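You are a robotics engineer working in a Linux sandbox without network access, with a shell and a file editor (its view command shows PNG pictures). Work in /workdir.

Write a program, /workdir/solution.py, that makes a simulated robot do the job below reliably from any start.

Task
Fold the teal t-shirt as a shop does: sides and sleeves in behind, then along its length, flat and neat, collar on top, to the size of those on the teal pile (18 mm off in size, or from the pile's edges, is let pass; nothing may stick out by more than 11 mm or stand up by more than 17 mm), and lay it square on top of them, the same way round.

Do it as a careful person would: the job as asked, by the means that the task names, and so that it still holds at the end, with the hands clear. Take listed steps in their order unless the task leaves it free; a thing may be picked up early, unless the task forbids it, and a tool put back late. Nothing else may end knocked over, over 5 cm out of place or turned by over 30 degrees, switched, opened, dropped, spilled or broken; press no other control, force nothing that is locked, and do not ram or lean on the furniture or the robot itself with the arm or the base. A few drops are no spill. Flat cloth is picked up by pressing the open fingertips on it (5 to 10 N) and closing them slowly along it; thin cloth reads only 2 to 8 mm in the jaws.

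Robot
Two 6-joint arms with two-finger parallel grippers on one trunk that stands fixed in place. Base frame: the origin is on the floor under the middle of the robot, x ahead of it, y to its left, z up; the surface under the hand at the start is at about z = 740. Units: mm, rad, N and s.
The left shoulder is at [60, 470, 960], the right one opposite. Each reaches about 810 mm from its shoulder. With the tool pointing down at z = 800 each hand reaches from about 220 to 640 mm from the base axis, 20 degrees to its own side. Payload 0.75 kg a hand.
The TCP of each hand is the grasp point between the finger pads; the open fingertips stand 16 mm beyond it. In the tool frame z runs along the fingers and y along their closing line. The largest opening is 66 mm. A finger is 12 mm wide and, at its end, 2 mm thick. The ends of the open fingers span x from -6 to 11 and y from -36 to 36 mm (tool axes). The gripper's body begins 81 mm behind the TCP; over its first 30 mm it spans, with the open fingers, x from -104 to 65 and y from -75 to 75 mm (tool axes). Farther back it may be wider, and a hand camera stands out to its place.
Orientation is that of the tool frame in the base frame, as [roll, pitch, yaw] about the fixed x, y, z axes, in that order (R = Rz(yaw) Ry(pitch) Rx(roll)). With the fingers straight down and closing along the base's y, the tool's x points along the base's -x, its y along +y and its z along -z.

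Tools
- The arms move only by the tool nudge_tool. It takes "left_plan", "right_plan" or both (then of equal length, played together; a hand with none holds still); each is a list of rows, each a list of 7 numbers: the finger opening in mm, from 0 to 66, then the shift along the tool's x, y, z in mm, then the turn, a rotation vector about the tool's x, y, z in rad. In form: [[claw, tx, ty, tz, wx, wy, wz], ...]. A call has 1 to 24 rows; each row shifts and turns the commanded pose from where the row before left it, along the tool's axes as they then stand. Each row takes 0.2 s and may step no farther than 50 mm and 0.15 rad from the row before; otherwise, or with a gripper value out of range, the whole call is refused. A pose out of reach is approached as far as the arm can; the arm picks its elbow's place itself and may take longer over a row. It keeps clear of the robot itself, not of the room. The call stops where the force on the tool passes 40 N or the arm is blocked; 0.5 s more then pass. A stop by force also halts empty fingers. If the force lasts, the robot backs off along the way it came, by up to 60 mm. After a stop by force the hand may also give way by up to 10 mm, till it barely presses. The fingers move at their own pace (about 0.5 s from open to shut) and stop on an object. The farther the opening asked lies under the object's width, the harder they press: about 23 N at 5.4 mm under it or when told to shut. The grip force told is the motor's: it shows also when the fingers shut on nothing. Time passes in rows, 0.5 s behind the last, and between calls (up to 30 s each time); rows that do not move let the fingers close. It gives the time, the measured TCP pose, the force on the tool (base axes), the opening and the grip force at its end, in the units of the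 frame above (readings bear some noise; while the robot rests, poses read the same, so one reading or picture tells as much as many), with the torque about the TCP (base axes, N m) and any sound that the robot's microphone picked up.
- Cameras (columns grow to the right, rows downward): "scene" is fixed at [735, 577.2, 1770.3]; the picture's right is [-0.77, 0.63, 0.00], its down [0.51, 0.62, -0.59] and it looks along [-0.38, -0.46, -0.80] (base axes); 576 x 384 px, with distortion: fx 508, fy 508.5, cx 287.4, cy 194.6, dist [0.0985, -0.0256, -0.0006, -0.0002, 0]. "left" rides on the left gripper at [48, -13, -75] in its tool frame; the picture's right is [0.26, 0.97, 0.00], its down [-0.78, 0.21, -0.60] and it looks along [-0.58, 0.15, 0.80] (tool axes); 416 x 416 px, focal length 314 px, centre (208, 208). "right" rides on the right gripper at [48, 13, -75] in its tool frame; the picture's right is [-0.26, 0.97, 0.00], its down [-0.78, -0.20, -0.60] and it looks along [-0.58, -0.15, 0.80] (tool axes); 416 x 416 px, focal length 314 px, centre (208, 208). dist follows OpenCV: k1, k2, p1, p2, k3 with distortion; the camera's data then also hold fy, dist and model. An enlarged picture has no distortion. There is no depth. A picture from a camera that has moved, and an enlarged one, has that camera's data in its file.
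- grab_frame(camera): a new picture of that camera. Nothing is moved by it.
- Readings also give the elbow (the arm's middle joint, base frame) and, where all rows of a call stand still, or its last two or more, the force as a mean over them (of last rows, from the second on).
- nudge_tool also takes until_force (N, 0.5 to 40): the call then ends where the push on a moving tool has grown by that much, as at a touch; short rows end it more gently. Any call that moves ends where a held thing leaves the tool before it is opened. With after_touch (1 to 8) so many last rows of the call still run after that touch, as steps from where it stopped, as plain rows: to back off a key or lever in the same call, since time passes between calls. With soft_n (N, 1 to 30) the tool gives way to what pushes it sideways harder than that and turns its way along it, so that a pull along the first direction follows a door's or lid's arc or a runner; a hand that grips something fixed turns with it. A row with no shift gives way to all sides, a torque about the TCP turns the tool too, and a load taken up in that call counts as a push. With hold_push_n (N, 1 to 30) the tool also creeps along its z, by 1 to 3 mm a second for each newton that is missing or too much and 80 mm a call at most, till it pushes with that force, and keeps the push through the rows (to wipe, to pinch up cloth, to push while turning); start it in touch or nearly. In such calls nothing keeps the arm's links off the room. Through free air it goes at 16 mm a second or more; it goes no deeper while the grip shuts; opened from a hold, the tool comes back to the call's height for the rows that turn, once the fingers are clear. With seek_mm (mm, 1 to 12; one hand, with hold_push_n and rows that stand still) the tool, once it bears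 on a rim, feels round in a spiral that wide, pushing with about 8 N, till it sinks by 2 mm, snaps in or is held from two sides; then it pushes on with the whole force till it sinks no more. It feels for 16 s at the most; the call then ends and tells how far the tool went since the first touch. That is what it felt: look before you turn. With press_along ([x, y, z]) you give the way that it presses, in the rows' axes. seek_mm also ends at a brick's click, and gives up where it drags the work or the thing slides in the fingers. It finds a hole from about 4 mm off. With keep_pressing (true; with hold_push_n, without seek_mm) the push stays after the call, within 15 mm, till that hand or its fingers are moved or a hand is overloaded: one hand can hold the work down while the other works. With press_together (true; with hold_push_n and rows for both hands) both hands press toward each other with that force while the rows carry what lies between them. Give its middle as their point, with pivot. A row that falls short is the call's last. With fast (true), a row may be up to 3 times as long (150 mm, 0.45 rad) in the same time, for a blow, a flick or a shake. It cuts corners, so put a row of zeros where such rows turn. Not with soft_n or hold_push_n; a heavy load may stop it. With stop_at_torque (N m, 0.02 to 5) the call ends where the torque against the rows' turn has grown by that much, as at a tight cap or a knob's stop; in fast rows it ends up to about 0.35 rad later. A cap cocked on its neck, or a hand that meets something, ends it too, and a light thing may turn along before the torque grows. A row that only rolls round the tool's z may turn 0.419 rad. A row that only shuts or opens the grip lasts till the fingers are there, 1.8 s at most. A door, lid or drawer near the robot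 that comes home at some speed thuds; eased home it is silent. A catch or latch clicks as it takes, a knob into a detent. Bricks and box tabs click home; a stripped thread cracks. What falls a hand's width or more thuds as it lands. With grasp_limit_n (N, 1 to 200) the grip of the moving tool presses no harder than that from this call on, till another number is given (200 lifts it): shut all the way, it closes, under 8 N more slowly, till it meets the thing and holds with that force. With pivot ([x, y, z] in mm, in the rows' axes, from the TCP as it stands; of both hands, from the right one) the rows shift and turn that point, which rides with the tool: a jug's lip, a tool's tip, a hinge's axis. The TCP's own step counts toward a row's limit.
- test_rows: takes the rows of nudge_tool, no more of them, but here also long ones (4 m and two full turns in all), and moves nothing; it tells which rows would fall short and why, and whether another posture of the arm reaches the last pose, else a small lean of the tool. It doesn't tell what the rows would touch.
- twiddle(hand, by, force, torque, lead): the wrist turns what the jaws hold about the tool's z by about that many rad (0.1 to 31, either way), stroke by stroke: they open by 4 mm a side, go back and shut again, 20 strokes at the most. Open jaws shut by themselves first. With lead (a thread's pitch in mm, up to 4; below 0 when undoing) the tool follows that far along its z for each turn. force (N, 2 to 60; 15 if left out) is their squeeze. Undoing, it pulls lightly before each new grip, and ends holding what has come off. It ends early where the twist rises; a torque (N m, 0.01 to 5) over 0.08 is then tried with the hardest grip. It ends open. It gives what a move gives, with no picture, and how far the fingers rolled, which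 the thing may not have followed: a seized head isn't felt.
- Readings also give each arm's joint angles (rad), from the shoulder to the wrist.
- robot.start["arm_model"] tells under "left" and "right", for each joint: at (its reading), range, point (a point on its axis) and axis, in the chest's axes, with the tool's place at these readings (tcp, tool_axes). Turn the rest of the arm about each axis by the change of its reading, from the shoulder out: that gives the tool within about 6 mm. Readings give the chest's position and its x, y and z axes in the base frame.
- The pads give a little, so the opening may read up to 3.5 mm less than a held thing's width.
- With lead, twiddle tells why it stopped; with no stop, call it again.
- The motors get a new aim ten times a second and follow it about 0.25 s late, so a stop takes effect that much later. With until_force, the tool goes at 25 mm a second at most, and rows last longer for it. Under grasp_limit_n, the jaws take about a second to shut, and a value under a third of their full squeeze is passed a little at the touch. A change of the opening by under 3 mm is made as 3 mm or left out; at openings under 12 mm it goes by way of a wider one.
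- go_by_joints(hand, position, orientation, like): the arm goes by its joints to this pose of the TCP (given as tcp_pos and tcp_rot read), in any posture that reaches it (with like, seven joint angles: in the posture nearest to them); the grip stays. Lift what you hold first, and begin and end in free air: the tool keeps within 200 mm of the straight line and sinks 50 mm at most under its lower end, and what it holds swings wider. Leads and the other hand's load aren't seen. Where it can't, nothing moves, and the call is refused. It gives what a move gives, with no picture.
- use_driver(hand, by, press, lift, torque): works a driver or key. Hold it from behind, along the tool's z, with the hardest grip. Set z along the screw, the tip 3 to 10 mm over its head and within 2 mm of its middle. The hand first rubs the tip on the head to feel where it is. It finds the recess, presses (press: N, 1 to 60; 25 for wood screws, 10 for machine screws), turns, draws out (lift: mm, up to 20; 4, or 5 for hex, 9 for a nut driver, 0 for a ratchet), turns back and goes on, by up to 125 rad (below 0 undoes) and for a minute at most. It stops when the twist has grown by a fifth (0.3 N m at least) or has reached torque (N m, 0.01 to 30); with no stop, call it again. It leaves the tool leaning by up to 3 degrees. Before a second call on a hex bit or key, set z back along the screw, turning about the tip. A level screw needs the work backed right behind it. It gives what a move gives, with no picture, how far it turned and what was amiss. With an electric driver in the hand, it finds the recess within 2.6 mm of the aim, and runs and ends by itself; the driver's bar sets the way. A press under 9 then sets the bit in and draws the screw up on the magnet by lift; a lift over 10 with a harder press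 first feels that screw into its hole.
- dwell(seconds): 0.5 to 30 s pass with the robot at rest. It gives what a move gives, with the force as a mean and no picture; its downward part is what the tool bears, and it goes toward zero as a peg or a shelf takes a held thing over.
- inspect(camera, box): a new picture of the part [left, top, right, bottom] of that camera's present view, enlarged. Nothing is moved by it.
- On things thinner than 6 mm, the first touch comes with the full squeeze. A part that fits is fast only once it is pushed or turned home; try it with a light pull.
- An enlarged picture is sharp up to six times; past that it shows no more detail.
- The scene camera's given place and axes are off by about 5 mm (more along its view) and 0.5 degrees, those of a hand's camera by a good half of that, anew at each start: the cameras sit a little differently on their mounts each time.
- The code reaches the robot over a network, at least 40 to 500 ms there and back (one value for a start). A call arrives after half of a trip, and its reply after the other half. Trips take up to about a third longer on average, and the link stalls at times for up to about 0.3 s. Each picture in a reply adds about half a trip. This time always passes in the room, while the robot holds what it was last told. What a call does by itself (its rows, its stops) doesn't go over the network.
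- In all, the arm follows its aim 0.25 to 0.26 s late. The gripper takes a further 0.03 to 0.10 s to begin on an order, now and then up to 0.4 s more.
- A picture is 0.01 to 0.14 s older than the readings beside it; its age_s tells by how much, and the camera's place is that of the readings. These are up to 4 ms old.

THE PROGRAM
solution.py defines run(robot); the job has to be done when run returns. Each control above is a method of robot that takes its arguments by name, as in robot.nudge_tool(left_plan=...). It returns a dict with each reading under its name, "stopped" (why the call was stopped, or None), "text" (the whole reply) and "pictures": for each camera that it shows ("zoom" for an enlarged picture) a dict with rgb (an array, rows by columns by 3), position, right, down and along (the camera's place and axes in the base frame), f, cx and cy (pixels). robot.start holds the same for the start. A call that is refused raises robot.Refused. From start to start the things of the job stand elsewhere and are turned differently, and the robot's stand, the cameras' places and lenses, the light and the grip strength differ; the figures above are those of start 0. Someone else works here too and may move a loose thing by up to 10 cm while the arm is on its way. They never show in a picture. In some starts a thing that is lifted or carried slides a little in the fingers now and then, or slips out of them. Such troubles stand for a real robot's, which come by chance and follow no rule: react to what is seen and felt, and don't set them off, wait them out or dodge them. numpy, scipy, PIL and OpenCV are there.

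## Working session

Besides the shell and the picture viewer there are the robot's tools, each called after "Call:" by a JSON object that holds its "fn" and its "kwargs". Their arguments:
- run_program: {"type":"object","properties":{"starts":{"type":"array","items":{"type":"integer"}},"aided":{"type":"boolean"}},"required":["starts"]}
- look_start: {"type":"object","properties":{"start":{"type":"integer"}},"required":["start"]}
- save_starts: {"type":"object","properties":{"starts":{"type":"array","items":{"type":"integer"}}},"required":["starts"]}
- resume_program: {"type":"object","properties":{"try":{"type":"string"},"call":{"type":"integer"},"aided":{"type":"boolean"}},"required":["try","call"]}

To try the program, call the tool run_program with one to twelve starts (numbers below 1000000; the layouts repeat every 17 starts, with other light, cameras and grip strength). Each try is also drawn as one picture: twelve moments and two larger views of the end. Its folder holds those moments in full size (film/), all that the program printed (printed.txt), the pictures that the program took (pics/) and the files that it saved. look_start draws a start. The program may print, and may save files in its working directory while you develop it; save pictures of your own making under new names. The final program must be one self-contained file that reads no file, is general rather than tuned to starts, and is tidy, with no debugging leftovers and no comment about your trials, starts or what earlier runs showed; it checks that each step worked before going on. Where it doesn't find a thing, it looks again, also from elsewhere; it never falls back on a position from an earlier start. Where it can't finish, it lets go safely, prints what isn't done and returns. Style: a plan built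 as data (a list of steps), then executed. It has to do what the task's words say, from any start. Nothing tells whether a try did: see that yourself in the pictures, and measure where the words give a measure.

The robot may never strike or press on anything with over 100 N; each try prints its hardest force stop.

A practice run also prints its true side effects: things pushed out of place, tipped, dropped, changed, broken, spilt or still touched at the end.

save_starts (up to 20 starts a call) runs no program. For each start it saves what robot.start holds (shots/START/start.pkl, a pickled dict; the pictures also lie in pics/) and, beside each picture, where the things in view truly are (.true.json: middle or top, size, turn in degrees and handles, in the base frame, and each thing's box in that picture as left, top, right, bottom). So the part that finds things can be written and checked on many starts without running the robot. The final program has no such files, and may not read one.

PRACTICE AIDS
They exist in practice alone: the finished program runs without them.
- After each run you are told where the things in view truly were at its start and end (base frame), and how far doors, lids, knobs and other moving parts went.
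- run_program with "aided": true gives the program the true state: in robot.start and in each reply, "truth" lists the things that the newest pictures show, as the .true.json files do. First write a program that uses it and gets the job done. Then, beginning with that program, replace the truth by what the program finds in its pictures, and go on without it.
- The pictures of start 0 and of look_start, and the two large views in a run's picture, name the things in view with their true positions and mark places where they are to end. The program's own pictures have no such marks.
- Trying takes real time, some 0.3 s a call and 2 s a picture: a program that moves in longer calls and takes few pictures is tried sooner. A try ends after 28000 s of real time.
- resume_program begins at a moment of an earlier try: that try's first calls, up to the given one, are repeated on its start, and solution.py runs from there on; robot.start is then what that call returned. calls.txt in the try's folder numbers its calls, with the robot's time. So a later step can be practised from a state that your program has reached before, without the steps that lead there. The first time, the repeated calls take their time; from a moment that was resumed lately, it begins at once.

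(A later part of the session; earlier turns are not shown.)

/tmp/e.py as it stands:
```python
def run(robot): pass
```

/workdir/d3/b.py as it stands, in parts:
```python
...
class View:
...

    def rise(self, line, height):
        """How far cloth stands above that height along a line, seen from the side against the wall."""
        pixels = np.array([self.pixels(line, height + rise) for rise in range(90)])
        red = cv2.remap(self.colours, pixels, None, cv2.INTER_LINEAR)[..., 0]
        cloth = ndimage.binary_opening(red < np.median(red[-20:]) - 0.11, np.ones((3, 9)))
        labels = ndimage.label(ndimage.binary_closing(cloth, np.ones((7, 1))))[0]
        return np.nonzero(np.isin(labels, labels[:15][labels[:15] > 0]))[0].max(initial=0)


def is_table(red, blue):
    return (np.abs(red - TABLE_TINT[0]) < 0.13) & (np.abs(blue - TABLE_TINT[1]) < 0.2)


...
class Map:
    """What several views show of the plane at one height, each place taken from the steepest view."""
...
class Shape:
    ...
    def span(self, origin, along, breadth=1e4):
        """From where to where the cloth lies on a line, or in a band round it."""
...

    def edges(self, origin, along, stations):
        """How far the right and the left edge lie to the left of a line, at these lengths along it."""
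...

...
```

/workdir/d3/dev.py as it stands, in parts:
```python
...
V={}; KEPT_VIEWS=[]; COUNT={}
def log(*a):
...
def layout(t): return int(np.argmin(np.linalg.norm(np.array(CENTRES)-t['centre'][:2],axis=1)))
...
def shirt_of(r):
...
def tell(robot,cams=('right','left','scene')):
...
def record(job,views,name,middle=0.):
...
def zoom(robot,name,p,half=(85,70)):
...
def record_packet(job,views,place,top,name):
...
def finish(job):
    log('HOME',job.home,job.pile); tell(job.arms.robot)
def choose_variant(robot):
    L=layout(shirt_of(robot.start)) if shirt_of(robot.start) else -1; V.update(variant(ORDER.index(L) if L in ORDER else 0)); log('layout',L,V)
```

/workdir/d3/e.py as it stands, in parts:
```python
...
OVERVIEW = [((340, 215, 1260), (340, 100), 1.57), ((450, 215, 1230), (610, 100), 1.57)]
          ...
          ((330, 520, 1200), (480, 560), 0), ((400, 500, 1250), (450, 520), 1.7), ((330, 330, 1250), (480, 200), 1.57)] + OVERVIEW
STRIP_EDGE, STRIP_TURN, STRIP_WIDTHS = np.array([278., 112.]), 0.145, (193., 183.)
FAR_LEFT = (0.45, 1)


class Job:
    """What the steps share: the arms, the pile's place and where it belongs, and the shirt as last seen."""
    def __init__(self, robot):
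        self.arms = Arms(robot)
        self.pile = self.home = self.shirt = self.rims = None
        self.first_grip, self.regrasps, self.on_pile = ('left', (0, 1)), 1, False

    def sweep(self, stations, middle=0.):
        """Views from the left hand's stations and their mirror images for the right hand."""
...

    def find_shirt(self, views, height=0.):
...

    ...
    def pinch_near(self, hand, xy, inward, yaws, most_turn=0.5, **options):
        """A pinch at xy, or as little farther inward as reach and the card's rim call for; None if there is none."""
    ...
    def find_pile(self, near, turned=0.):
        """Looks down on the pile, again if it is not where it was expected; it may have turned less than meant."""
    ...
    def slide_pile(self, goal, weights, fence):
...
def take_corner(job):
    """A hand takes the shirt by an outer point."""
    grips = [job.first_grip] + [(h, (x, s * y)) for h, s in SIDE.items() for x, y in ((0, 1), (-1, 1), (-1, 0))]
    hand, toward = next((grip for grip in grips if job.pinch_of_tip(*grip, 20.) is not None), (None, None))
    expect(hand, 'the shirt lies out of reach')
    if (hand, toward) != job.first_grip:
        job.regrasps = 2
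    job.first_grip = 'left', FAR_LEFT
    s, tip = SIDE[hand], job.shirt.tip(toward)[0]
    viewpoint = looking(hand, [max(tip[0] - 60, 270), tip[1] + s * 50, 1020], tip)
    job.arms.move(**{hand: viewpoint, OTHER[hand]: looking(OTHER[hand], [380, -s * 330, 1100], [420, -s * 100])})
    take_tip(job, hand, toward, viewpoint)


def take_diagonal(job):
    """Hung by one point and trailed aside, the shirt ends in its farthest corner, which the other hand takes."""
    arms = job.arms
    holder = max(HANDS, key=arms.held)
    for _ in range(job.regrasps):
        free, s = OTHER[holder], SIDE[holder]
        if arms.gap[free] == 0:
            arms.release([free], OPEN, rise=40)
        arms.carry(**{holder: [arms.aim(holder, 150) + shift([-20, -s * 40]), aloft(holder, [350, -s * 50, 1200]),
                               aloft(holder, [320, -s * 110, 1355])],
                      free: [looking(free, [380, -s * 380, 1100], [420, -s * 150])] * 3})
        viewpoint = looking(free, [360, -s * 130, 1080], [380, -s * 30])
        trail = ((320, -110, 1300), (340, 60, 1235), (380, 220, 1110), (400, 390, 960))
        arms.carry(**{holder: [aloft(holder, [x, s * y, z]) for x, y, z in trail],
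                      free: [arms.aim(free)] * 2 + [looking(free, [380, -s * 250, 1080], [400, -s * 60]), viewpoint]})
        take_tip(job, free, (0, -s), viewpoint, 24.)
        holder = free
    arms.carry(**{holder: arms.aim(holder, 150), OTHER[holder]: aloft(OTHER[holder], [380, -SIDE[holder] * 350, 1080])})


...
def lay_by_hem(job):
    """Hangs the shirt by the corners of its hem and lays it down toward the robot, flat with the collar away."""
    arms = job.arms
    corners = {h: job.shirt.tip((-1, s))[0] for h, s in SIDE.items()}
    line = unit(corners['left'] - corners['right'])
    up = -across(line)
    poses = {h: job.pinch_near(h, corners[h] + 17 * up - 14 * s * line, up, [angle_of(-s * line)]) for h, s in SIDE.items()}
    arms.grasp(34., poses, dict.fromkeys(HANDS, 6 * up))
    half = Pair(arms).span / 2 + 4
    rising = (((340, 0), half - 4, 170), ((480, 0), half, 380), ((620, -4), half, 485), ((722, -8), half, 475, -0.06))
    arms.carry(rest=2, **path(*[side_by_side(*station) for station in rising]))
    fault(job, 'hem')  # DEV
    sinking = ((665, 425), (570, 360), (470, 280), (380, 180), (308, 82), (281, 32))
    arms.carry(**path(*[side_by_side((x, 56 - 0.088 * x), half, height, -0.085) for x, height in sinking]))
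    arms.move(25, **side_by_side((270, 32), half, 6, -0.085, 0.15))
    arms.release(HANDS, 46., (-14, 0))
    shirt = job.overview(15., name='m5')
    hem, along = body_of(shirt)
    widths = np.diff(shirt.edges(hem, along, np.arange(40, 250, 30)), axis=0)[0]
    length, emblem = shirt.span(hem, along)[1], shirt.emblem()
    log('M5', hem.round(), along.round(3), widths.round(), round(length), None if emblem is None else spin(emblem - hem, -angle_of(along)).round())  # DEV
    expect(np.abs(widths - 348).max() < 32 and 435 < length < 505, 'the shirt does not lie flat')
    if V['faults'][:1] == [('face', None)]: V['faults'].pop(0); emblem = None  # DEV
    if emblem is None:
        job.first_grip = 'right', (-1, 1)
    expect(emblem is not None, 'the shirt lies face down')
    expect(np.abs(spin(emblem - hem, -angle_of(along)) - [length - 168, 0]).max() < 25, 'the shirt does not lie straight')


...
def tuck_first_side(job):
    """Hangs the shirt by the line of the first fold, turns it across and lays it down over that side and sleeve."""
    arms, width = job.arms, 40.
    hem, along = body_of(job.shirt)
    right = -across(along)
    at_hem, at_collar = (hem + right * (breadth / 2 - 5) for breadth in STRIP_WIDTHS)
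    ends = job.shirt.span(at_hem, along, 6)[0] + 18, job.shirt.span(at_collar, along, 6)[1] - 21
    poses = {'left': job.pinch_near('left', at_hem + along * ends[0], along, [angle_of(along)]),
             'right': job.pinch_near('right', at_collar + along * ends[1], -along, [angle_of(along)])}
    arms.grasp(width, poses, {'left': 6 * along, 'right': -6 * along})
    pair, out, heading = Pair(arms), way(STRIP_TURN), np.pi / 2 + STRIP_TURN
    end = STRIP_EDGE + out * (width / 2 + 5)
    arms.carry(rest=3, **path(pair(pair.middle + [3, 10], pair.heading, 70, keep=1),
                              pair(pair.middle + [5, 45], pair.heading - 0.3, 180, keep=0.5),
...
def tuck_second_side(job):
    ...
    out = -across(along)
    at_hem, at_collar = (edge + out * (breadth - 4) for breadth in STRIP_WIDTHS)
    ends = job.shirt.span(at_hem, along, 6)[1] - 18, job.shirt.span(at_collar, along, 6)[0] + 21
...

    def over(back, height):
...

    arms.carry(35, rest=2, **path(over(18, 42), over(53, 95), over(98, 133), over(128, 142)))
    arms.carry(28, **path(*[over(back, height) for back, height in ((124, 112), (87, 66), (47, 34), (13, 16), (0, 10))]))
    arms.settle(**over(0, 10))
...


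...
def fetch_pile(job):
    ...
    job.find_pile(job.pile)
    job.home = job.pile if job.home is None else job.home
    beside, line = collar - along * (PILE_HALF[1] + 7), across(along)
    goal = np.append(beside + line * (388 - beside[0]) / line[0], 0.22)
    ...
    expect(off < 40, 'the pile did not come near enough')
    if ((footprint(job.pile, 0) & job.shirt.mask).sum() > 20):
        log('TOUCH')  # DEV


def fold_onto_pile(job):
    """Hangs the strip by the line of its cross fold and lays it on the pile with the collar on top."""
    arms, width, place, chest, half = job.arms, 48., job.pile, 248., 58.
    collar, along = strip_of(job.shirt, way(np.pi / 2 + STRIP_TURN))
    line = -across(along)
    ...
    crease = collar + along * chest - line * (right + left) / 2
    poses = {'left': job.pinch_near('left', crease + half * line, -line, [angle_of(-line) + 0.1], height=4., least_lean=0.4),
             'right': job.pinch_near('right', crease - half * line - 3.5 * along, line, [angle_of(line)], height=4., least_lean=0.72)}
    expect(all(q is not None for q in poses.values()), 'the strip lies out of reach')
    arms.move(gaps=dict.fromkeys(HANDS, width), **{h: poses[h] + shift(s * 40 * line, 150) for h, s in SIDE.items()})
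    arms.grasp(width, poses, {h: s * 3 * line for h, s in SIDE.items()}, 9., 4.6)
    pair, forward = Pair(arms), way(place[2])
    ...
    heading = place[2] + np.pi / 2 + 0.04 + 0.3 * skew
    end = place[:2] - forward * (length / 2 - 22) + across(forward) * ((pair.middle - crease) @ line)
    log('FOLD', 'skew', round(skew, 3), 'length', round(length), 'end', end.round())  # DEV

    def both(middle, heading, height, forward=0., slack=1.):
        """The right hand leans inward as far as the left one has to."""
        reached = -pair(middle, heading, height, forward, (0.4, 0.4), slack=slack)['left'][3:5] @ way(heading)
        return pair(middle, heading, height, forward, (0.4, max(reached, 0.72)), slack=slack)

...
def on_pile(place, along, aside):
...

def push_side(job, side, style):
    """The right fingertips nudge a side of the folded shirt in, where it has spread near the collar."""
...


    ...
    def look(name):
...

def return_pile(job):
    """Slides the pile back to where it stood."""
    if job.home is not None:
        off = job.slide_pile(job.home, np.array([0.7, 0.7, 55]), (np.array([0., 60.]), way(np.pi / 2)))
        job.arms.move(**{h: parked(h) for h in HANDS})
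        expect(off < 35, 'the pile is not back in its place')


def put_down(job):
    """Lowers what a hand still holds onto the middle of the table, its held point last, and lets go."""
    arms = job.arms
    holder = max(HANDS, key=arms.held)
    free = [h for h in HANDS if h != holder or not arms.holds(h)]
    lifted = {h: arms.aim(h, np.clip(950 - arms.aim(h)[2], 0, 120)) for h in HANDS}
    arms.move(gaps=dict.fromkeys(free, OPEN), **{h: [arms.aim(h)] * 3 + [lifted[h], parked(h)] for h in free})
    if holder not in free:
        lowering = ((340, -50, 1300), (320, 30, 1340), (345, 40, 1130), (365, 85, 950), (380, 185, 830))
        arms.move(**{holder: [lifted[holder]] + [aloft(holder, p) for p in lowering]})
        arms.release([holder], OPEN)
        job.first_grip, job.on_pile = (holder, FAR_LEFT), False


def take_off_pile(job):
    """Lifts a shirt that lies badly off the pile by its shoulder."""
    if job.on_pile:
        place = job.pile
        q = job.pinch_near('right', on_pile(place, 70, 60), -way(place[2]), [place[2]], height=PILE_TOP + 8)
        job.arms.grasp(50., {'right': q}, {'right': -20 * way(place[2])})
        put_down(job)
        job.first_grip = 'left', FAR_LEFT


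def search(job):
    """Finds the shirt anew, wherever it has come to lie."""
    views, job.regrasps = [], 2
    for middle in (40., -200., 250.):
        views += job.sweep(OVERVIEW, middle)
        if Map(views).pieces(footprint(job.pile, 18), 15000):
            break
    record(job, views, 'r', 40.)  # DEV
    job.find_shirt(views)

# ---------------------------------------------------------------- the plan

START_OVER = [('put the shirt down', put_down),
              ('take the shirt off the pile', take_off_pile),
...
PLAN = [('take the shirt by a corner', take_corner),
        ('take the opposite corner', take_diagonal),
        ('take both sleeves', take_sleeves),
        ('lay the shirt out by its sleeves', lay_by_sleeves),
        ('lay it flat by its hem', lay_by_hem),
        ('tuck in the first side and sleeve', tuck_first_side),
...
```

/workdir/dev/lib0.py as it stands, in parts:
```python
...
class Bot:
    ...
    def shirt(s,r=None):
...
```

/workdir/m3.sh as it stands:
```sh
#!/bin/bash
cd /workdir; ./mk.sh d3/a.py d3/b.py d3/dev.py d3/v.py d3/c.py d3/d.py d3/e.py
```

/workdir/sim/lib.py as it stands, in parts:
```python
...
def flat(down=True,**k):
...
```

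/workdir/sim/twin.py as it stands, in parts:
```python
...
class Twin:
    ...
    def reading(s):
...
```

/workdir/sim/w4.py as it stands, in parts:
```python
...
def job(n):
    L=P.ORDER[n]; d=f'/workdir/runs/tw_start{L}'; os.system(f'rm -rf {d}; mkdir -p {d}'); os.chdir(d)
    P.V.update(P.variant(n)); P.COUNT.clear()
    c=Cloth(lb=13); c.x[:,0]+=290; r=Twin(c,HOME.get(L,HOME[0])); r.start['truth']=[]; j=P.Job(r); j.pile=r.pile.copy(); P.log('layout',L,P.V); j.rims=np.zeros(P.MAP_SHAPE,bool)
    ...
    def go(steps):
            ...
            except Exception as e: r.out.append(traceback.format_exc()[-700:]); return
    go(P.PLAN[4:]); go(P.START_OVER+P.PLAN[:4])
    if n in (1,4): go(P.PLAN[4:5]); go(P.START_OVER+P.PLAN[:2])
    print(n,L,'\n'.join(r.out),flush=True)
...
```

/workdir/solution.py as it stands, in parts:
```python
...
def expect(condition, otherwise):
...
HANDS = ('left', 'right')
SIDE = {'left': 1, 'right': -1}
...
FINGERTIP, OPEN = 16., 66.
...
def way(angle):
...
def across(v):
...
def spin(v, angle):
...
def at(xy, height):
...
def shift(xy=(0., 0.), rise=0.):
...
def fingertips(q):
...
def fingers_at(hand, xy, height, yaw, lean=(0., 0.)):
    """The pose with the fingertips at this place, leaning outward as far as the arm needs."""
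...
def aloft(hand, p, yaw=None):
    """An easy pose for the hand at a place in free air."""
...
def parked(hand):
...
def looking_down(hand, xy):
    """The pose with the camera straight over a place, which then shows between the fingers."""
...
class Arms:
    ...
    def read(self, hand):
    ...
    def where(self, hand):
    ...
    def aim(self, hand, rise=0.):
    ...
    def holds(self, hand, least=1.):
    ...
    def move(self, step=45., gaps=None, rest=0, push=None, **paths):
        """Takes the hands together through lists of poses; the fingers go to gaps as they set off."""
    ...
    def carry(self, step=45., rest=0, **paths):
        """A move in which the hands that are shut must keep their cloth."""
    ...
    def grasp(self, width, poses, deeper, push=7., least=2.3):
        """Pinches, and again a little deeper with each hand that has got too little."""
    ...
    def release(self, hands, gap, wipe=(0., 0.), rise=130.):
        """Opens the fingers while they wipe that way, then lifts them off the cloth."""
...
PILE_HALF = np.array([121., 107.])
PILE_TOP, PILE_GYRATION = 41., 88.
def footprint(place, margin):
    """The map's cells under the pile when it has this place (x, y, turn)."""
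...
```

```bash
cd /workdir; cp d3/b.py d3/b024.py; python3 - <<'EOF'
import re
s=open('d3/e.py').read()
def rep(a,b,n=1):
    global s
    assert s.count(a)==n,(s.count(a),a)
    s=s.replace(a,b)
def cut(a,b,new):
    global s
    i=s.index(a); j=s.index(b,i); s=s[:i]+new+s[j:]

rep("np.array([278., 112.]), 0.145, (193., 183.)\nFAR_LEFT = (0.45, 1)\n",
    "np.array([278., 112.]), 0.145, np.array([186., 180.])\nFAR_LEFT = (0.45, 1)\n")
rep("self.first_grip, self.regrasps, self.on_pile = ('left', (0, 1)), 1, False",
    "self.first_grip, self.by_corner, self.on_pile = ('left', (0, 1)), True, False")
rep("""    if (hand, toward) != job.first_grip:
        job.regrasps = 2
""","""    job.by_corner &= (hand, toward) == job.first_grip
""")
rep('''    """Hung by one point and trailed aside, the shirt ends in its farthest corner, which the other hand takes."""
    arms = job.arms
    holder = max(HANDS, key=arms.held)
    for _ in range(job.regrasps):
''','''    """Hung by one point and trailed aside, the shirt ends in its farthest corner, which the other hand takes.

    The hands take turns until the shirt has trailed at its full length from such a corner.
    """
    arms, by_corner = job.arms, job.by_corner
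    holder, job.by_corner = max(HANDS, key=arms.held), False
    for _ in range(5):
''')
rep('''        holder = free
    arms.carry(**{holder: arms.aim(holder, 150)''','''        holder, full_length = free, s * fingertips(arms.where(free))[1] < 40
        log('TRAIL', free, fingertips(arms.where(free)).round(), full_length, by_corner)  # DEV
        if full_length and by_corner:
            break
        by_corner = full_length
    arms.carry(**{holder: arms.aim(holder, 150)''')
rep("        job.first_grip = 'right', (-1, 1)\n","        job.first_grip = 'left', (-1, -1)\n")
rep("at_hem, at_collar = (hem + right * (breadth / 2 - 5) for breadth in STRIP_WIDTHS)",
    "at_hem, at_collar = hem + np.outer(STRIP_WIDTHS / 2 - (2, 5), right)")
rep("at_hem, at_collar = (edge + out * (breadth - 4) for breadth in STRIP_WIDTHS)",
    "at_hem, at_collar = edge + np.outer(STRIP_WIDTHS - 4, out)")
rep("over(98, 133), over(128, 142)))","over(99, 136), over(130, 147)))")
rep("((124, 112), (87, 66)","((126, 115), (88, 67)")
rep("""    if ((footprint(job.pile, 0) & job.shirt.mask).sum() > 20):
        log('TOUCH')  # DEV
""","""    log('TOUCH', (footprint(job.pile, 0) & job.shirt.mask).sum())  # DEV
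""")
rep("    arms, width, place, chest, half = job.arms, 48., job.pile, 248., 58.\n",
    "    arms, width, place, chest, half = job.arms, 58., job.pile, 248., 50.\n    width, half = V['width'], V['half']  # DEV\n")
rep("height=4., least_lean=0.4)","height=4., least_lean=0.5)")
rep("height=4., least_lean=0.72)","height=4., least_lean=0.76)")
rep("for h, s in SIDE.items()}, 9., 4.6)","for h, s in SIDE.items()}, 12., 4.6)")
rep("forward * (length / 2 - 22) + across(forward) * ((pair.middle - crease) @ line)","forward * (length / 2 - 25) + across(forward) * ((pair.middle - crease) @ line + 3)")
rep("forward, (0.4, 0.4), slack=slack)","forward, (0.5, 0.5), slack=slack)")
rep("(0.4, max(reached, 0.72))","(0.5, max(reached, 0.76))")

cut("def push_side(job","def return_pile(job)",'''def pat_flat(job):
    """The open right fingertips pat the middle of the folded shirt flat."""
    arms, place = job.arms, job.pile
    arms.move(left=parked('left'), right=looking_down('right', place[:2]))  # DEV
    record_packet(job, arms.look(right=looking_down('right', place[:2])), place, PILE_TOP, 'g1')  # DEV
    spots = ((-15, 44), (-15, -44), (20, -55), (20, 33), (50, 55), (50, -33))
    down = [fingers_at('right', on_pile(place, *spot), PILE_TOP + 1, place[2]) for spot in spots]
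    try:
        arms.move(gaps={'right': 44.}, right=[down[0] + shift(rise=100), down[0] + shift(rise=60)], left=[parked('left')] * 2)
        arms.move(35, right=[q + shift(rise=rise) for q in down for rise in (60, 0, 66)])
    except Trouble as trouble:
        print('while patting:', trouble)
    arms.move(right=arms.aim('right', 80))


def check_packet(job):
    """Looks down on the folded shirt: it has to keep to the pile's outline, with its print on top and square."""
    place, forward = job.pile, way(job.pile[2])
    views = job.arms.look(right=looking_down('right', place[:2]))
    record_packet(job, views, place, PILE_TOP, 'g2')  # DEV
    pieces = Map(views, PILE_TOP + 12).pieces(~footprint(place, 70), 15000)
    expect(pieces, 'the folded shirt is not in sight')
    sides = pieces[0].edges(place[:2], forward, np.arange(-90, 91, 15)) * [[-1], [1]]
    ends, emblem = pieces[0].span(place[:2], forward) * [-1, 1], pieces[0].emblem()
    log('CHECK', sides.max(1).round(), sides.sum(0).max().round(), ends.round(), None if emblem is None else spin(emblem - place[:2], -place[2]).round())  # DEV
    expect(sides.max() < 130 and sides.sum(0).max() < 240, 'the folded shirt is too wide for the pile')
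    expect(np.abs(ends - PILE_HALF[0]).max() < 20, 'the folded shirt is too long for the pile')
    expect(emblem is not None and np.linalg.norm(emblem - on_pile(place, -36, 0)) < 25, 'the folded shirt does not lie square')


''')
cut("def return_pile(job)","# ---------------------------------------------------------------- the plan",'''def return_pile(job):
    """Slides the pile back to where it stood."""
    if job.home is not None:
        job.arms.move(left=parked('left'), right=job.arms.aim('right'))
        job.find_pile(job.pile)
        off = job.slide_pile(job.home, np.array([0.7, 0.7, 55]), (np.array([0., 60.]), way(np.pi / 2)))
        job.arms.move(**{h: parked(h) for h in HANDS})
        expect(off < 35, 'the pile is not back in its place')


def free_hands(job):
    """Opens and lifts the hands, but for one that still has a good hold of the shirt."""
    arms = job.arms
    free = [h for h in HANDS if h != max(HANDS, key=arms.held) or not arms.holds(h, 1.5)]
    lifted = {h: arms.aim(h, np.clip(950 - arms.aim(h)[2], 0, 120)) for h in free}
    arms.move(gaps=dict.fromkeys(free, OPEN), **{h: [arms.aim(h)] * 3 + [lifted[h], parked(h)] for h in free})


def put_down(job):
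    """Lowers the shirt, if a hand has it, onto the middle of the table, its held point last, and lets go."""
    arms = job.arms
    holder = max(HANDS, key=arms.held)
    if arms.gap[holder] == 0:
        lowering = ((330, 0, 1300), (310, 40, 1340), (320, 40, 1130), (370, 40, 950), (450, 40, 830))
        arms.move(**{holder: [arms.aim(holder, np.clip(950 - arms.aim(holder)[2], 0, 120))] + [aloft(holder, p) for p in lowering]})
        arms.release([holder], OPEN)
        job.first_grip, job.on_pile = (holder, (1, 0)), False


def make_room(job):
    """If the pile has been moved, the shirt is put down so that the pile can go back."""
    if job.home is not None:
        put_down(job)
        return_pile(job)


def take_again(job):
    """Takes the shirt wherever it has come to lie: off the pile by its shoulder, or off the table."""
    arms, place, views = job.arms, job.pile, []
    if job.on_pile:
        job.on_pile = False
        q = job.pinch_near('right', on_pile(place, 70, -60), -way(place[2]), [place[2]], height=PILE_TOP + 8)
        arms.grasp(50., {'right': q}, {'right': -20 * way(place[2])})
        arms.carry(right=[arms.aim('right', 120), arms.aim('right', 330)])
    elif not any(arms.holds(h) for h in HANDS):
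        for middle in (40., -200., 250.):
            views += job.sweep(OVERVIEW, middle)
            if Map(views).pieces(footprint(place, 18), 15000):
                break
        record(job, views, 'r', 40.)  # DEV
        job.find_shirt(views)
        take_corner(job)


''')
s=s[:s.index("START_OVER = [")]+'''START = [('find the pile and the shirt', survey),
         ('take the shirt by a corner', take_corner)]
START_OVER = [('free the hands', free_hands),
              ('make room', make_room),
              ('take the shirt again', take_again)]
FOLD = [('take the opposite corner', take_diagonal),
        ('take both sleeves', take_sleeves),
        ('lay the shirt out by its sleeves', lay_by_sleeves),
        ('lay it flat by its hem', lay_by_hem),
        ('tuck in the first side and sleeve', tuck_first_side),
        ('tuck in the second side and sleeve', tuck_second_side),
        ('slide the pile within reach', fetch_pile),
        ('fold the shirt along its length onto the pile', fold_onto_pile),
        ('pat the folded shirt flat', pat_flat),
        ('check the folded shirt', check_packet)]
FINISH = [('free the hands', free_hands),
          ('put down what is left in them', put_down),
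          ('slide the pile back', return_pile)]
MOST_ATTEMPTS, LAST_START_S = 8, 480.


def carry_out(job, steps):
    """Runs steps in their order, and returns what went wrong in the first that fails."""
    for name, step in steps:
        if 'truth' in job.arms.robot.start and job.arms.reading['time_s'] > 385 and steps is not FINISH and step not in (pat_flat, check_packet): return 'cap'  # DEV
        log('STEP', name)  # DEV
        try:
            step(job)
        except Exception as trouble:
            log('TROUBLE', name, trouble, '' if isinstance(trouble, Trouble) else __import__('traceback').format_exc())  # DEV
            return f'{name} ({trouble})'


def run(robot):
    choose_variant(robot)  # DEV
    job = Job(robot)
    trouble = carry_out(job, START + FOLD)
    for _ in range(MOST_ATTEMPTS - 1):
        if 'truth' in robot.start and (job.on_pile or trouble == 'cap'): break  # DEV
        if trouble and job.pile is not None and job.arms.reading['time_s'] < LAST_START_S:
            print('Starting over after:', trouble)
            trouble = carry_out(job, START_OVER + FOLD)
    if 'truth' in robot.start: return extra_tests(job, trouble)  # DEV
    untidy = carry_out(job, FINISH) and carry_out(job, FINISH)
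    for undone in filter(None, (trouble, untidy)):
        print('Not done:', undone)
    finish(job)  # DEV
'''
open('d3/e.py','w').write(s)

b=open('d3/b.py').read()
i=b.index("    def rise(self, line, height):"); j=b.index("def is_table")
b=b[:i].rstrip()+"\n\n\n"+b[j:]
open('d3/b.py','w').write(b)
EOF
cat > d3/v.py <<'EOF'
ORDER=[0,1,2,4,6,9,10,11,12,13,15,16]
def variant(n):
    half,widths,width=[(47,0,56),(52,1,62),(47,1,56),(52,0,62),(47,0,62),(52,1,56),(47,1,62),(52,0,56),(47,0,56),(52,1,62),(47,1,62),(52,0,56)][n]
    return dict(faults=[],half=half,widths=widths,width=width,extra=n%3==0)
def choose_variant(robot):
    L=layout(shirt_of(robot.start)) if shirt_of(robot.start) else -1
    V.update(variant(ORDER.index(L)) if L in ORDER else dict(faults=[],half=50,widths=None,width=58,extra=False)); log('layout',L,V)
    if V['widths'] is not None: STRIP_WIDTHS[:]=((184,178),(189,183))[V['widths']]
def fault(job,name): pass
def extra_tests(job,trouble):
    log('END',trouble)
    if V['extra'] and job.on_pile and job.arms.reading['time_s']<350:
        log('EXTRA',carry_out(job,[('take again',take_again)])); zoom(job.arms.robot,'x1',at(job.pile[:2],120),(130,110)); tell(job.arms.robot)
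        job.arms.move(right=[job.arms.aim('right',150)+shift([-20,40]),aloft('right',[350,50,1200]),aloft('right',[320,110,1355])]); zoom(job.arms.robot,'x2',[350,0,950],(200,150))
    elif trouble=='cap': carry_out(job,FINISH[:1])
    finish(job)
EOF
python3 - <<'EOF'
s=open('/workdir/d3/dev.py').read()
i=s.index("def choose_variant")
open('/workdir/d3/dev.py','w').write(s[:i])
EOF
./m3.sh; grep -n "ndimage" solution.py
```

```text
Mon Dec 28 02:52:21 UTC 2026
10:from scipy import ndimage, optimize
395:        self.cloth = ndimage.binary_fill_holes(shrunk(grown(teal, 6), 6))
```

```bash
cd /workdir; python3 - <<'EOF'
s=open('d3/e.py').read()
def rep(a,b,n=1):
    global s
    assert s.count(a)==n,(s.count(a),a)
    s=s.replace(a,b)
rep("self.first_grip, self.by_corner, self.on_pile = ('left', (0, 1)), True, False",
    "self.first_grip, self.by_corner = ('left', (0, 1)), True\n        self.fetched = self.on_pile = False")
rep("    job.home = job.pile if job.home is None else job.home\n","    job.home, job.fetched = job.pile if job.home is None else job.home, True\n")
rep('''    if job.home is not None:
        job.arms.move(left=parked('left'), right=job.arms.aim('right'))''','''    if job.fetched:
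        job.arms.move(left=parked('left'), right=job.arms.aim('right'))''')
rep('''        expect(off < 35, 'the pile is not back in its place')
''','''        expect(off < 35, 'the pile is not back in its place')
        job.fetched = False
''')
rep('''    if job.home is not None:
        put_down(job)''','''    if job.fetched:
        put_down(job)''')
rep('''        for middle in (40., -200., 250.):
            views += job.sweep(OVERVIEW, middle)
            if Map(views).pieces(footprint(place, 18), 15000):
                break
        record(job, views, 'r', 40.)  # DEV
''','''        for middle in (40., -200., 250.):
            views += job.sweep(OVERVIEW, middle)
            job.on_pile = not Map(views).pieces(footprint(place, 18), 15000)
            if not job.on_pile:
                break
        record(job, views, 'r', 40.)  # DEV
        expect(not job.on_pile, 'the shirt does not lie on the table')
''')
open('d3/e.py','w').write(s)
EOF
./m3.sh
cd sim; python3 - <<'EOF'
s=open('w4.py').read()
s=s.replace("P.V.update(P.variant(n)); P.COUNT.clear()","P.V.update(P.variant(n)); P.COUNT.clear(); P.STRIP_WIDTHS[:]=((184,178),(189,183))[P.V['widths']]")
s=s.replace("""    go(P.PLAN[4:]); go(P.START_OVER+P.PLAN[:4])
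    if n in (1,4): go(P.PLAN[4:5]); go(P.START_OVER+P.PLAN[:2])""","""    j.by_corner=False; go(P.FOLD[3:])
    if n%2==0: go(P.START_OVER+P.FOLD[:3])
    else:
        P.extra_tests(j,None); go(P.FINISH); go(P.START_OVER+P.FOLD[:1]); go(P.START_OVER+P.FOLD[:1]); j.fetched=True; go(P.START_OVER); go(P.FINISH)""")
open('w5.py','w').write(s)
EOF
time python3 w5.py 0,3
```

```text
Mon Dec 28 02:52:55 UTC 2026
0 0 lay_by_hem 44
tuck_first_side 79
tuck_second_side 111
fetch_pile 169
  t 185 HANDS brk brk 31
  t 186 HANDS brk brk 31
fold_onto_pile 202
pat_flat 223
check_packet 228
free_hands 234
make_room 280
take_again 292
take_diagonal 420
TROUBLE take both sleeves no sleeve trails from the shirt
3 4 lay_by_hem 44
tuck_first_side 79
tuck_second_side 111
fetch_pile 160
  t 176 HANDS brk brk 31
fold_onto_pile 193
pat_flat 214
check_packet 219
free_hands 241
put_down 252
return_pile 298
free_hands 299
make_room 299
take_again 321
take_diagonal 416
free_hands 418
make_room 418
take_again 418
take_diagonal 546
free_hands 548
make_room 576
take_again 596
free_hands 602
put_down 613
return_pile 613
real	1m58.003s
user	3m11.746s
sys	0m1.123s
```

```bash
cd /workdir; grep -E "TRAIL|TAKE|CHECK|STEP|TROUBLE|pinch miss" runs/tw_start0/log.txt | tail -50; grep -E "TRAIL|CHECK|TROUBLE" runs/tw_start4/log.txt | tail -30; grep -n "t 1[78][0-9]\." runs/tw_start0/log.txt | cut -c1-260
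```

```text
STEP lay it flat by its hem
TAKE left [309. 160.] (array([309.  , 160.  , 756.  ,   0.  ,  -0.  ,  -1.57]), np.False_, [0])
TAKE right [ 309. -160.] (array([ 309.  , -160.  ,  756.  ,    0.  ,    0.  ,    1.57]), np.False_, [0])
   pinch miss left [-2.2  2.7  3. ] gap 2.7
   pinch miss right [-2.2 -2.7  3. ] gap 2.7
STEP tuck in the first side and sleeve
TAKE left [240. -63.] (array([243.28, -62.79, 755.68,  -0.2 ,   0.01,  -0.07]), np.False_, [0])
TAKE right [671. -85.] (array([654.44, -88.61, 751.15,   0.74,   0.3 ,   0.38]), np.False_, [1])
   pinch miss left [-0.   3.2  3. ] gap 2.7
   pinch miss right [-7.  -3.5  3. ] gap 2.7
STEP tuck in the second side and sleeve
TAKE left [445. 347.] (array([449.8 , 317.76, 756.  ,   0.  ,  -0.  ,  -1.42]), np.False_, [5])
TAKE right [505. -75.] (array([505.2 , -75.43, 755.98,  -0.01,   0.05,   1.73]), np.False_, [0])
   pinch miss left [-3.3  1.3  3. ] gap 2.7
   pinch miss right [-2.6 -2.6  3. ] gap 2.7
STEP slide the pile within reach
STEP fold the shirt along its length onto the pile
TAKE left [439. 142.] (array([446.55, 143.96, 758.04,  -0.48,  -0.13,  -2.88]), np.False_, [0])
TAKE right [347. 123.] (array([336.7 , 119.1 , 755.6 ,   0.71,   0.27,   0.37]), np.False_, [0])
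   pinch miss left [-0.  3.  3.] gap 6.5
   pinch miss right [-5.4 -4.7  3. ] gap 6.5
STEP pat the folded shirt flat
STEP check the folded shirt
CHECK [113. 115.] 225.0 [124. 120.] [-36.  -0.]
STEP free the hands
STEP make room
STEP take the shirt again
TAKE right [ 577. -607.] (array([ 576.55, -607.14,  805.  ,    0.  ,   -0.  ,   -0.12]), np.False_, [0])
   pinch miss right [-3.4  0.9  3. ] gap 6.5
STEP take the opposite corner
TAKE left [ 377. -176.] (array([ 372.96, -165.12,  751.15,    0.26,   -0.76,   -1.24]), np.False_, [0])
   pinch miss left [-3.   7.3  3. ] gap 2.7
TRAIL left [ 374. -169.  743.] False False
TAKE right [413. 144.] (array([411.15, 132.57, 751.15,   0.15,   0.79,   1.38]), np.False_, [0])
   pinch miss right [-2.6 -7.3  3. ] gap 2.7
TRAIL right [411. 136. 743.] False False
TAKE left [359.   9.] (array([359.33,   9.15, 756.  ,   0.  ,  -0.  ,  -1.26]), np.False_, [0])
   pinch miss left [-1.9  2.9  3. ] gap 2.7
TRAIL left [357.  12. 743.] True False
TAKE right [307. -29.] (array([306.89, -29.01, 756.  ,   0.  ,   0.  ,   1.28]), np.False_, [0])
   pinch miss right [-1.7 -3.1  3. ] gap 2.7
TRAIL right [305. -32. 743.] True True
STEP take both sleeves
CHECK [105. 118.] 223.0 [118. 122.] [-15.  -3.]
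TRAIL left [ 320. -171.  743.] False False
TRAIL right [358.  24. 743.] True False
TRAIL left [383. -38. 743.] True True
TRAIL right [336.  79. 743.] False False
TRAIL left [ 391. -102.  743.] False False
TRAIL right [317.  27. 743.] True False
TRAIL left [344.  47. 743.] True True
107: t 174.1   | l [486. 151. 917.] [-0.42 -0.18 -2.88] err [ 0. -0.  9.] F [0, 0, 0] gap 56.0 | r [297. 113. 909.] [0.71 0.27 0.37] err [0. 0. 3.] F [0, 0, 0] gap 56.0
108: t 175.6   | l [447. 147. 785.] [-0.48 -0.13 -2.88] err [ 0. -0.  9.] F [0, 0, 0] gap 56.0 | r [331. 114. 777.] [0.71 0.27 0.37] err [-0.  0.  3.] F [0, 0, 0] gap 56.0
109: t 182.5   | l [447. 147. 761.] [-0.48 -0.13 -2.88] err [ 0. -0.  9.] F [0, 0, 0] gap 6.5 | r [331. 114. 759.] [0.71 0.27 0.37] err [-0.  0.  3.] F [0, 0, 0] gap 6.5
116: t 183.8   | l [444. 146. 834.] [-0.48 -0.13 -2.88] err [ 0. -0. 10.] F [0, 0, 0] gap 6.5 | r [334. 115. 832.] [0.71 0.27 0.37] err [ 0.  0. 10.] F [0, 0, 0] gap 6.5
117: t 188.9   | l [ 496. -150. 1049.] [ 0.57 -1.04 -1.22] err [-0. -0. 10.] F [0, 0, 0] gap 6.5 | r [ 539. -264. 1049.] [-0.4   1.11  1.92] err [ 0.  0. 10.] F [0, 0, 0] gap 6.5
118: t 189.8   | l [ 494. -146. 1039.] [ 0.56 -1.03 -1.22] err [ 0. -0. 10.] F [0, 0, 0] gap 6.5 | r [ 541. -267. 1039.] [-0.39  1.09  1.92] err [ 0.  0. 10.] F [0, 0, 0] gap 6.5
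```

```bash
cd /workdir; ls runs/tw_start0; grep -E "M2" runs/tw_start0/log.txt; cat g.py; tail -12 runs/tw_start0/log.txt | cut -c1-250
```

```text
f0.png
f1.png
g1.png
g1z.png
g2.png
g2z.png
log.txt
m2.png
m4.png
m5.png
p.png
p_1.png
p_2.png
p_3.png
p_4.png
p_5.png
views.pkl
M2 right 516.0 210.0
import sys,cv2,numpy as np,os
run=sys.argv[1]; starts=sys.argv[2].split(','); names=sys.argv[3].split(','); H=int(sys.argv[4]) if len(sys.argv)>4 else 300
rows=[]
for s in starts:
    row=[]
    for n in names:
        im=cv2.imread(f'/workdir/runs/{run}_start{s}/{n}.png')
        if im is None: continue
        if im.shape[:2]==(420,760): im=im[70:390,90:500]
        im=cv2.resize(im,(im.shape[1]*H//im.shape[0],H),interpolation=cv2.INTER_AREA); cv2.putText(im,f'{s} {n}',(3,12),0,0.45,(0,255,255)); row.append(im)
    if row: rows.append(np.hstack(row))
cols=int(sys.argv[5]) if len(sys.argv)>5 else 1
W=max(r.shape[1] for r in rows); rows=[np.pad(r,((0,0),(0,W-r.shape[1]),(0,0))) for r in rows]
while len(rows)%cols: rows.append(rows[0]*0)
cv2.imwrite('/tmp/a.png',np.vstack([np.hstack(rows[k:k+cols]) for k in range(0,len(rows),cols)]))
  view 27 right
TAKE right [307. -29.] (array([306.89, -29.01, 756.  ,   0.  ,   0.  ,   1.28]), np.False_, [0])
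 t 411.9   | r [305. -32. 783.] [-0.   -0.    1.28] err [-0.  0.  9.] F [0, 0, 0] gap 44.0
 t 418.8   | r [305. -32. 759.] [-0.   -0.    1.28] err [-0.  0.  9.] F [0, 0, 0] gap 2.7
   pinch miss right [-1.7 -3.1  3. ] gap 2.7
TRAIL right [305. -32. 743.] True True
 t 420.3   | r [305. -32. 909.] [-0.   -0.    1.28] err [ 0.  0. 10.] F [0, 0, 0] gap 2.7 | l [ 380.  350. 1090.] [ 0.37 -0.14 -0.36] err [-0. -0. 10.] F [0, 0, 0] gap 2.7
STEP take both sleeves
 t 425.2   | l [590. 360. 880.] [ 0.39 -0.08 -0.2 ] err [ 0. -0. 10.] F [0, 0, 0] gap 2.7 | r [ 590. -130.  880.] [0.34 0.22 0.57] err [ 0.  0. 10.] F [0, 0, 0] gap 2.7
 t 430.5   | r [ 356.  -79. 1056.] [ 0.05  0.94 -1.28] err [ 0.  0. 10.] F [0, 0, 0] gap 66.0
  view 28 right
M2 right 516.0 210.0
```

View /workdir/runs/tw_start0/m2.png

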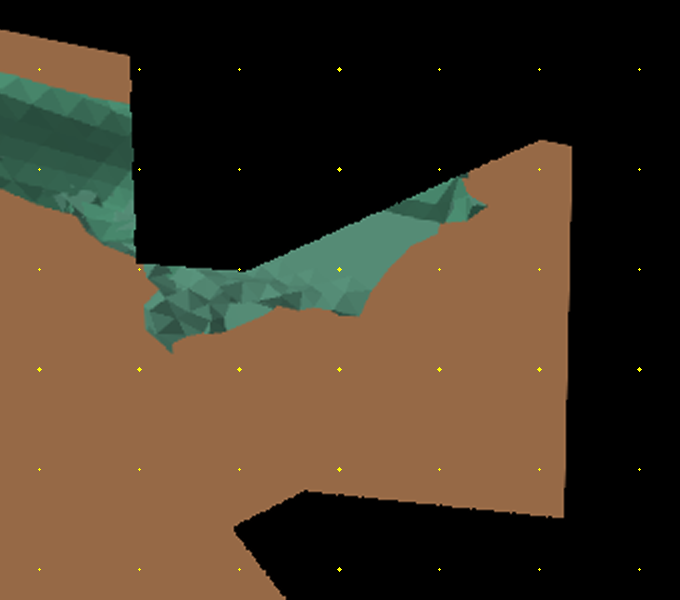

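Call:
{"fn": "run_program", "kwargs": {"starts": [68,69,70,72,74,77,78,79,80,81,83,84], "aided": true}}

```text
start 68: the program ran to its end; ended at 354 s after 163 calls; force stops 0; side effects: merch pile was pushed out of place; merch tee is still touched; picture: runs/025_start68/film.png
truly, at the start (base frame, mm): teal t-shirt middle [481.0, 137.0, 766.0], its own corners (two of the hem, then the upper outer ends) [[422.0, 136.0, 746.0], [464.0, 170.0, 742.0], [478.0, 102.0, 741.0], [534.0, 273.0, 747.0]], the middle of its top edge [533.0, 157.0, 742.0], 20% lying open; blue card box right front ear middle [332.0, 361.0, 741.0], turned to -0.0 degrees (shut 90.0, open 0.0); blue card box right side middle [433.0, 361.0, 741.0], turned to 0.0 degrees (shut 90.0, open 0.0); blue card box right back ear middle [532.0, 361.0, 741.0], turned to 0.0 degrees (shut 90.0, open 0.0); blue card box front wall middle [334.0, 480.0, 741.0], turned to -0.0 degrees (shut 90.0, open 0.0); blue card box wall top middle [308.0, 480.0, 741.0], turned to -0.0 degrees (shut 90.0, open 0.0); blue card box middle [433.0, 480.0, 741.0], turned -90.0 degrees; blue card box inner wall middle [283.0, 480.0, 741.0], turned to 0.0 degrees (shut 90.0, open 0.0); blue card box right lid wing middle [629.0, 371.0, 741.0], turned to 0.0 degrees (shut 90.0, open 0.0); blue card box back wall middle [533.0, 480.0, 741.0], turned to -0.0 degrees (shut 90.0, open 0.0)
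truly, at the end (base frame, mm): teal t-shirt middle [345.0, 140.0, 1131.0], its own corners (two of the hem, then the upper outer ends) [[347.0, 163.0, 860.0], [338.0, 118.0, 917.0], [366.0, 187.0, 1267.0], [317.0, 192.0, 1046.0]], the middle of its top edge [317.0, 142.0, 1326.0], 7% lying open; blue card box right front ear middle [331.0, 361.0, 741.0], turned to 0.0 degrees (shut 90.0, open 0.0); blue card box right side middle [433.0, 361.0, 741.0], turned to -0.0 degrees (shut 90.0, open 0.0); blue card box front wall middle [334.0, 480.0, 741.0], turned to -0.0 degrees (shut 90.0, open 0.0); blue card box wall top middle [308.0, 480.0, 741.0], turned to 0.0 degrees (shut 90.0, open 0.0); blue card box middle [433.0, 480.0, 741.0], turned -90.0 degrees; blue card box inner wall middle [283.0, 480.0, 741.0], turned to 0.0 degrees (shut 90.0, open 0.0); blue card box right back ear middle [532.0, 361.0, 741.0], turned to 0.0 degrees (shut 90.0, open 0.0); blue card box back wall middle [532.0, 480.0, 741.0], turned to -0.0 degrees (shut 90.0, open 0.0); blue card box right lid wing middle [629.0, 371.0, 741.0], turned to 0.0 degrees (shut 90.0, open 0.0); blue card box lid middle [627.0, 480.0, 741.0], turned to 0.0 degrees (shut 90.0, open 0.0)
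truly, parts that move: blue card box right front ear turns from 90 (shut) to 0 (open) degrees: -0 at the start, -0 to -0 on the way, 0 at the end; blue card box right side turns from 90 (shut) to 0 (open) degrees: 0 at the start, 0 to 0 on the way, -0 at the end; blue card box right back ear turns from 90 (shut) to 0 (open) degrees: 0 at the start, 0 to 0 on the way, 0 at the end; blue card box front wall turns from 90 (shut) to 0 (open) degrees: -0 at the start, -0 to -0 on the way, -0 at the end; blue card box wall top turns from 90 (shut) to 0 (open) degrees: -0 at the start, -0 to -0 on the way, 0 at the end; blue card box inner wall turns from 90 (shut) to 0 (open) degrees: 0 at the start, 0 to 0 on the way, 0 at the end; blue card box right lid wing turns from 90 (shut) to 0 (open) degrees: 0 at the start, 0 to 0 on the way, 0 at the end; blue card box back wall turns from 90 (shut) to 0 (open) degrees: -0 at the start, -0 to -0 on the way, -0 at the end

start 69: the program ran to its end; ended at 344 s after 163 calls; force stops 0; side effects: merch pile was pushed out of place; picture: runs/025_start69/film.png
truly, at the start (base frame, mm): teal t-shirt middle [368.0, -62.0, 766.0], its own corners (two of the hem, then the upper outer ends) [[322.0, -101.0, 746.0], [333.0, -48.0, 742.0], [387.0, -91.0, 741.0], [323.0, 77.0, 747.0]], the middle of its top edge [395.0, -14.0, 742.0], 20% lying open; blue card box right front ear middle [232.0, 261.0, 741.0], turned to -0.0 degrees (shut 90.0, open 0.0); blue card box right side middle [333.0, 261.0, 741.0], turned to 0.0 degrees (shut 90.0, open 0.0); blue card box right back ear middle [432.0, 261.0, 741.0], turned to 0.0 degrees (shut 90.0, open 0.0); blue card box front wall middle [234.0, 380.0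, 741.0], turned to -0.0 degrees (shut 90.0, open 0.0); blue card box middle [333.0, 380.0, 741.0], turned -90.0 degrees; blue card box wall top middle [208.0, 380.0, 741.0], turned to -0.0 degrees (shut 90.0, open 0.0); blue card box inner wall middle [183.0, 380.0, 741.0], turned to 0.0 degrees (shut 90.0, open 0.0)
truly, at the end (base frame, mm): teal t-shirt middle [379.0, -247.0, 794.0], its own corners (two of the hem, then the upper outer ends) [[476.0, -162.0, 788.0], [500.0, -267.0, 793.0], [423.0, -236.0, 794.0], [415.0, -213.0, 796.0]], the middle of its top edge [496.0, -229.0, 783.0], 28% lying open; blue card box middle [333.0, 380.0, 741.0], turned -90.0 degrees; blue card box right side middle [333.0, 261.0, 742.0], turned to 0.1 degrees (shut 90.0, open 0.0); blue card box back wall middle [433.0, 380.0, 741.0], turned to -0.0 degrees (shut 90.0, open 0.0); blue card box right back ear middle [432.0, 261.0, 742.0], turned to 0.1 degrees (shut 90.0, open 0.0); blue card box front wall middle [234.0, 380.0, 741.0], turned to 0.0 degrees (shut 90.0, open 0.0); blue card box right front ear middle [232.0, 261.0, 742.0], turned to 0.0 degrees (shut 90.0, open 0.0); blue card box wall top middle [208.0, 380.0, 741.0], turned to -0.0 degrees (shut 90.0, open 0.0); blue card box left side middle [333.0, 499.0, 742.0], turned to 0.0 degrees (shut 90.0, open 0.0); blue card box lid middle [527.0, 380.0, 741.0], turned to 0.0 degrees (shut 90.0, open 0.0); blue card box inner wall middle [183.0, 380.0, 741.0], turned to -0.0 degrees (shut 90.0, open 0.0); blue card box right lid wing middle [529.0, 271.0, 742.0], turned to 0.2 degrees (shut 90.0, open 0.0); blue card box left back ear middle [432.0, 499.0, 742.0], turned to 0.1 degrees (shut 90.0, open 0.0); blue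 card box left front ear middle [232.0, 499.0, 742.0], turned to -0.0 degrees (shut 90.0, open 0.0); blue card box left lid wing middle [529.0, 489.0, 742.0], turned to 0.1 degrees (shut 90.0, open 0.0); folded teal t-shirt middle [386.0, -240.0, 771.0], turned -73.0 degrees
truly, parts that move: blue card box right front ear turns from 90 (shut) to 0 (open) degrees: -0 at the start, -0 to -0 on the way, 0 at the end; blue card box right side turns from 90 (shut) to 0 (open) degrees: 0 at the start, 0 to 0.1 on the way, 0.1 at the end; blue card box right back ear turns from 90 (shut) to 0 (open) degrees: 0 at the start, 0 to 0.1 on the way, 0.1 at the end; blue card box front wall turns from 90 (shut) to 0 (open) degrees: -0 at the start, -0 to -0 on the way, 0 at the end; blue card box wall top turns from 90 (shut) to 0 (open) degrees: -0 at the start, -0 to -0 on the way, -0 at the end; blue card box inner wall turns from 90 (shut) to 0 (open) degrees: 0 at the start, 0 to 0 on the way, -0 at the end; blue card box back wall turns from 90 (shut) to 0 (open) degrees: -0 at the start, -0 to -0 on the way, -0 at the end; blue card box right lid wing turns from 90 (shut) to 0 (open) degrees: 0 at the start, 0 to 0.2 on the way, 0.2 at the end

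start 70: the program ran to its end; ended at 334 s after 143 calls; force stops 0; side effects: merch pile was pushed out of place; picture: runs/025_start70/film.png
truly, at the start (base frame, mm): teal t-shirt middle [354.0, 35.0, 766.0], its own corners (two of the hem, then the upper outer ends) [[295.0, 24.0, 746.0], [331.0, 65.0, 742.0], [357.0, 1.0, 741.0], [383.0, 179.0, 747.0]], the middle of its top edge [401.0, 65.0, 742.0], 20% lying open; blue card box right side middle [333.0, 361.0, 741.0], turned to 0.0 degrees (shut 90.0, open 0.0); blue card box right back ear middle [432.0, 361.0, 741.0], turned to 0.0 degrees (shut 90.0, open 0.0); blue card box right front ear middle [231.0, 361.0, 741.0], turned to -0.0 degrees (shut 90.0, open 0.0); blue card box middle [333.0, 480.0, 741.0], turned -90.0 degrees; blue card box back wall middle [432.0, 480.0, 741.0], turned to -0.0 degrees (shut 90.0, open 0.0); blue card box front wall middle [234.0, 480.0, 741.0], turned to -0.0 degrees (shut 90.0, open 0.0); blue card box right lid wing middle [529.0, 371.0, 741.0], turned to 0.0 degrees (shut 90.0, open 0.0); blue card box lid middle [526.0, 480.0, 741.0], turned to 0.0 degrees (shut 90.0, open 0.0)
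truly, at the end (base frame, mm): teal t-shirt middle [376.0, -254.0, 794.0], its own corners (two of the hem, then the upper outer ends) [[448.0, -201.0, 791.0], [491.0, -255.0, 789.0], [418.0, -216.0, 794.0], [419.0, -254.0, 795.0]], the middle of its top edge [502.0, -234.0, 780.0], 28% lying open; blue card box right side middle [333.0, 361.0, 741.0], turned to -0.0 degrees (shut 90.0, open 0.0); blue card box right back ear middle [432.0, 361.0, 741.0], turned to 0.0 degrees (shut 90.0, open 0.0); blue card box right front ear middle [231.0, 361.0, 741.0], turned to -0.0 degrees (shut 90.0, open 0.0); blue card box middle [333.0, 480.0, 741.0], turned -90.0 degrees; blue card box back wall middle [432.0, 480.0, 741.0], turned to -0.0 degrees (shut 90.0, open 0.0); blue card box right lid wing middle [529.0, 371.0, 741.0], turned to 0.0 degrees (shut 90.0, open 0.0); blue card box front wall middle [234.0, 480.0, 741.0], turned to -0.0 degrees (shut 90.0, open 0.0); blue card box wall top middle [208.0, 480.0, 741.0], turned to 0.0 degrees (shut 90.0, open 0.0); blue card box lid middle [526.0, 480.0, 741.0], turned to 0.0 degrees (shut 90.0, open 0.0); blue card box inner wall middle [183.0, 480.0, 741.0], turned to 0.0 degrees (shut 90.0, open 0.0); folded teal t-shirt middle [382.0, -256.0, 771.0], turned -74.0 degrees; blue card box left side middle [333.0, 599.0, 741.0], turned to 0.0 degrees (shut 90.0, open 0.0); blue card box left back ear middle [432.0, 599.0, 741.0], turned to 0.0 degrees (shut 90.0, open 0.0); blue card box left front ear middle [231.0, 599.0, 741.0], turned to -0.0 degrees (shut 90.0, open 0.0); blue card box lid flap middle [616.0, 480.0, 741.0], turned to 0.0 degrees (shut 90.0, open 0.0)
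truly, parts that move: blue card box right side turns from 90 (shut) to 0 (open) degrees: 0 at the start, 0 to 0 on the way, -0 at the end; blue card box right back ear turns from 90 (shut) to 0 (open) degrees: 0 at the start, 0 to 0 on the way, 0 at the end; blue card box right front ear turns from 90 (shut) to 0 (open) degrees: -0 at the start, -0 to -0 on the way, -0 at the end; blue card box back wall turns from 90 (shut) to 0 (open) degrees: -0 at the start, -0 to -0 on the way, -0 at the end; blue card box front wall turns from 90 (shut) to 0 (open) degrees: -0 at the start, -0 to -0 on the way, -0 at the end; blue card box right lid wing turns from 90 (shut) to 0 (open) degrees: 0 at the start, 0 to 0 on the way, 0 at the end; blue card box lid turns from 90 (shut) to 0 (open) degrees: 0 at the start, 0 to 0 on the way, 0 at the end; blue card box left side turns from 90 (shut) to 0 (open) degrees: 0 at the start, 0 to 0 on the way, 0 at the end

start 72: the program ran to its end; ended at 376 s after 157 calls; force stops 0; side effects: merch pile was pushed out of place; picture: runs/025_start72/film.png
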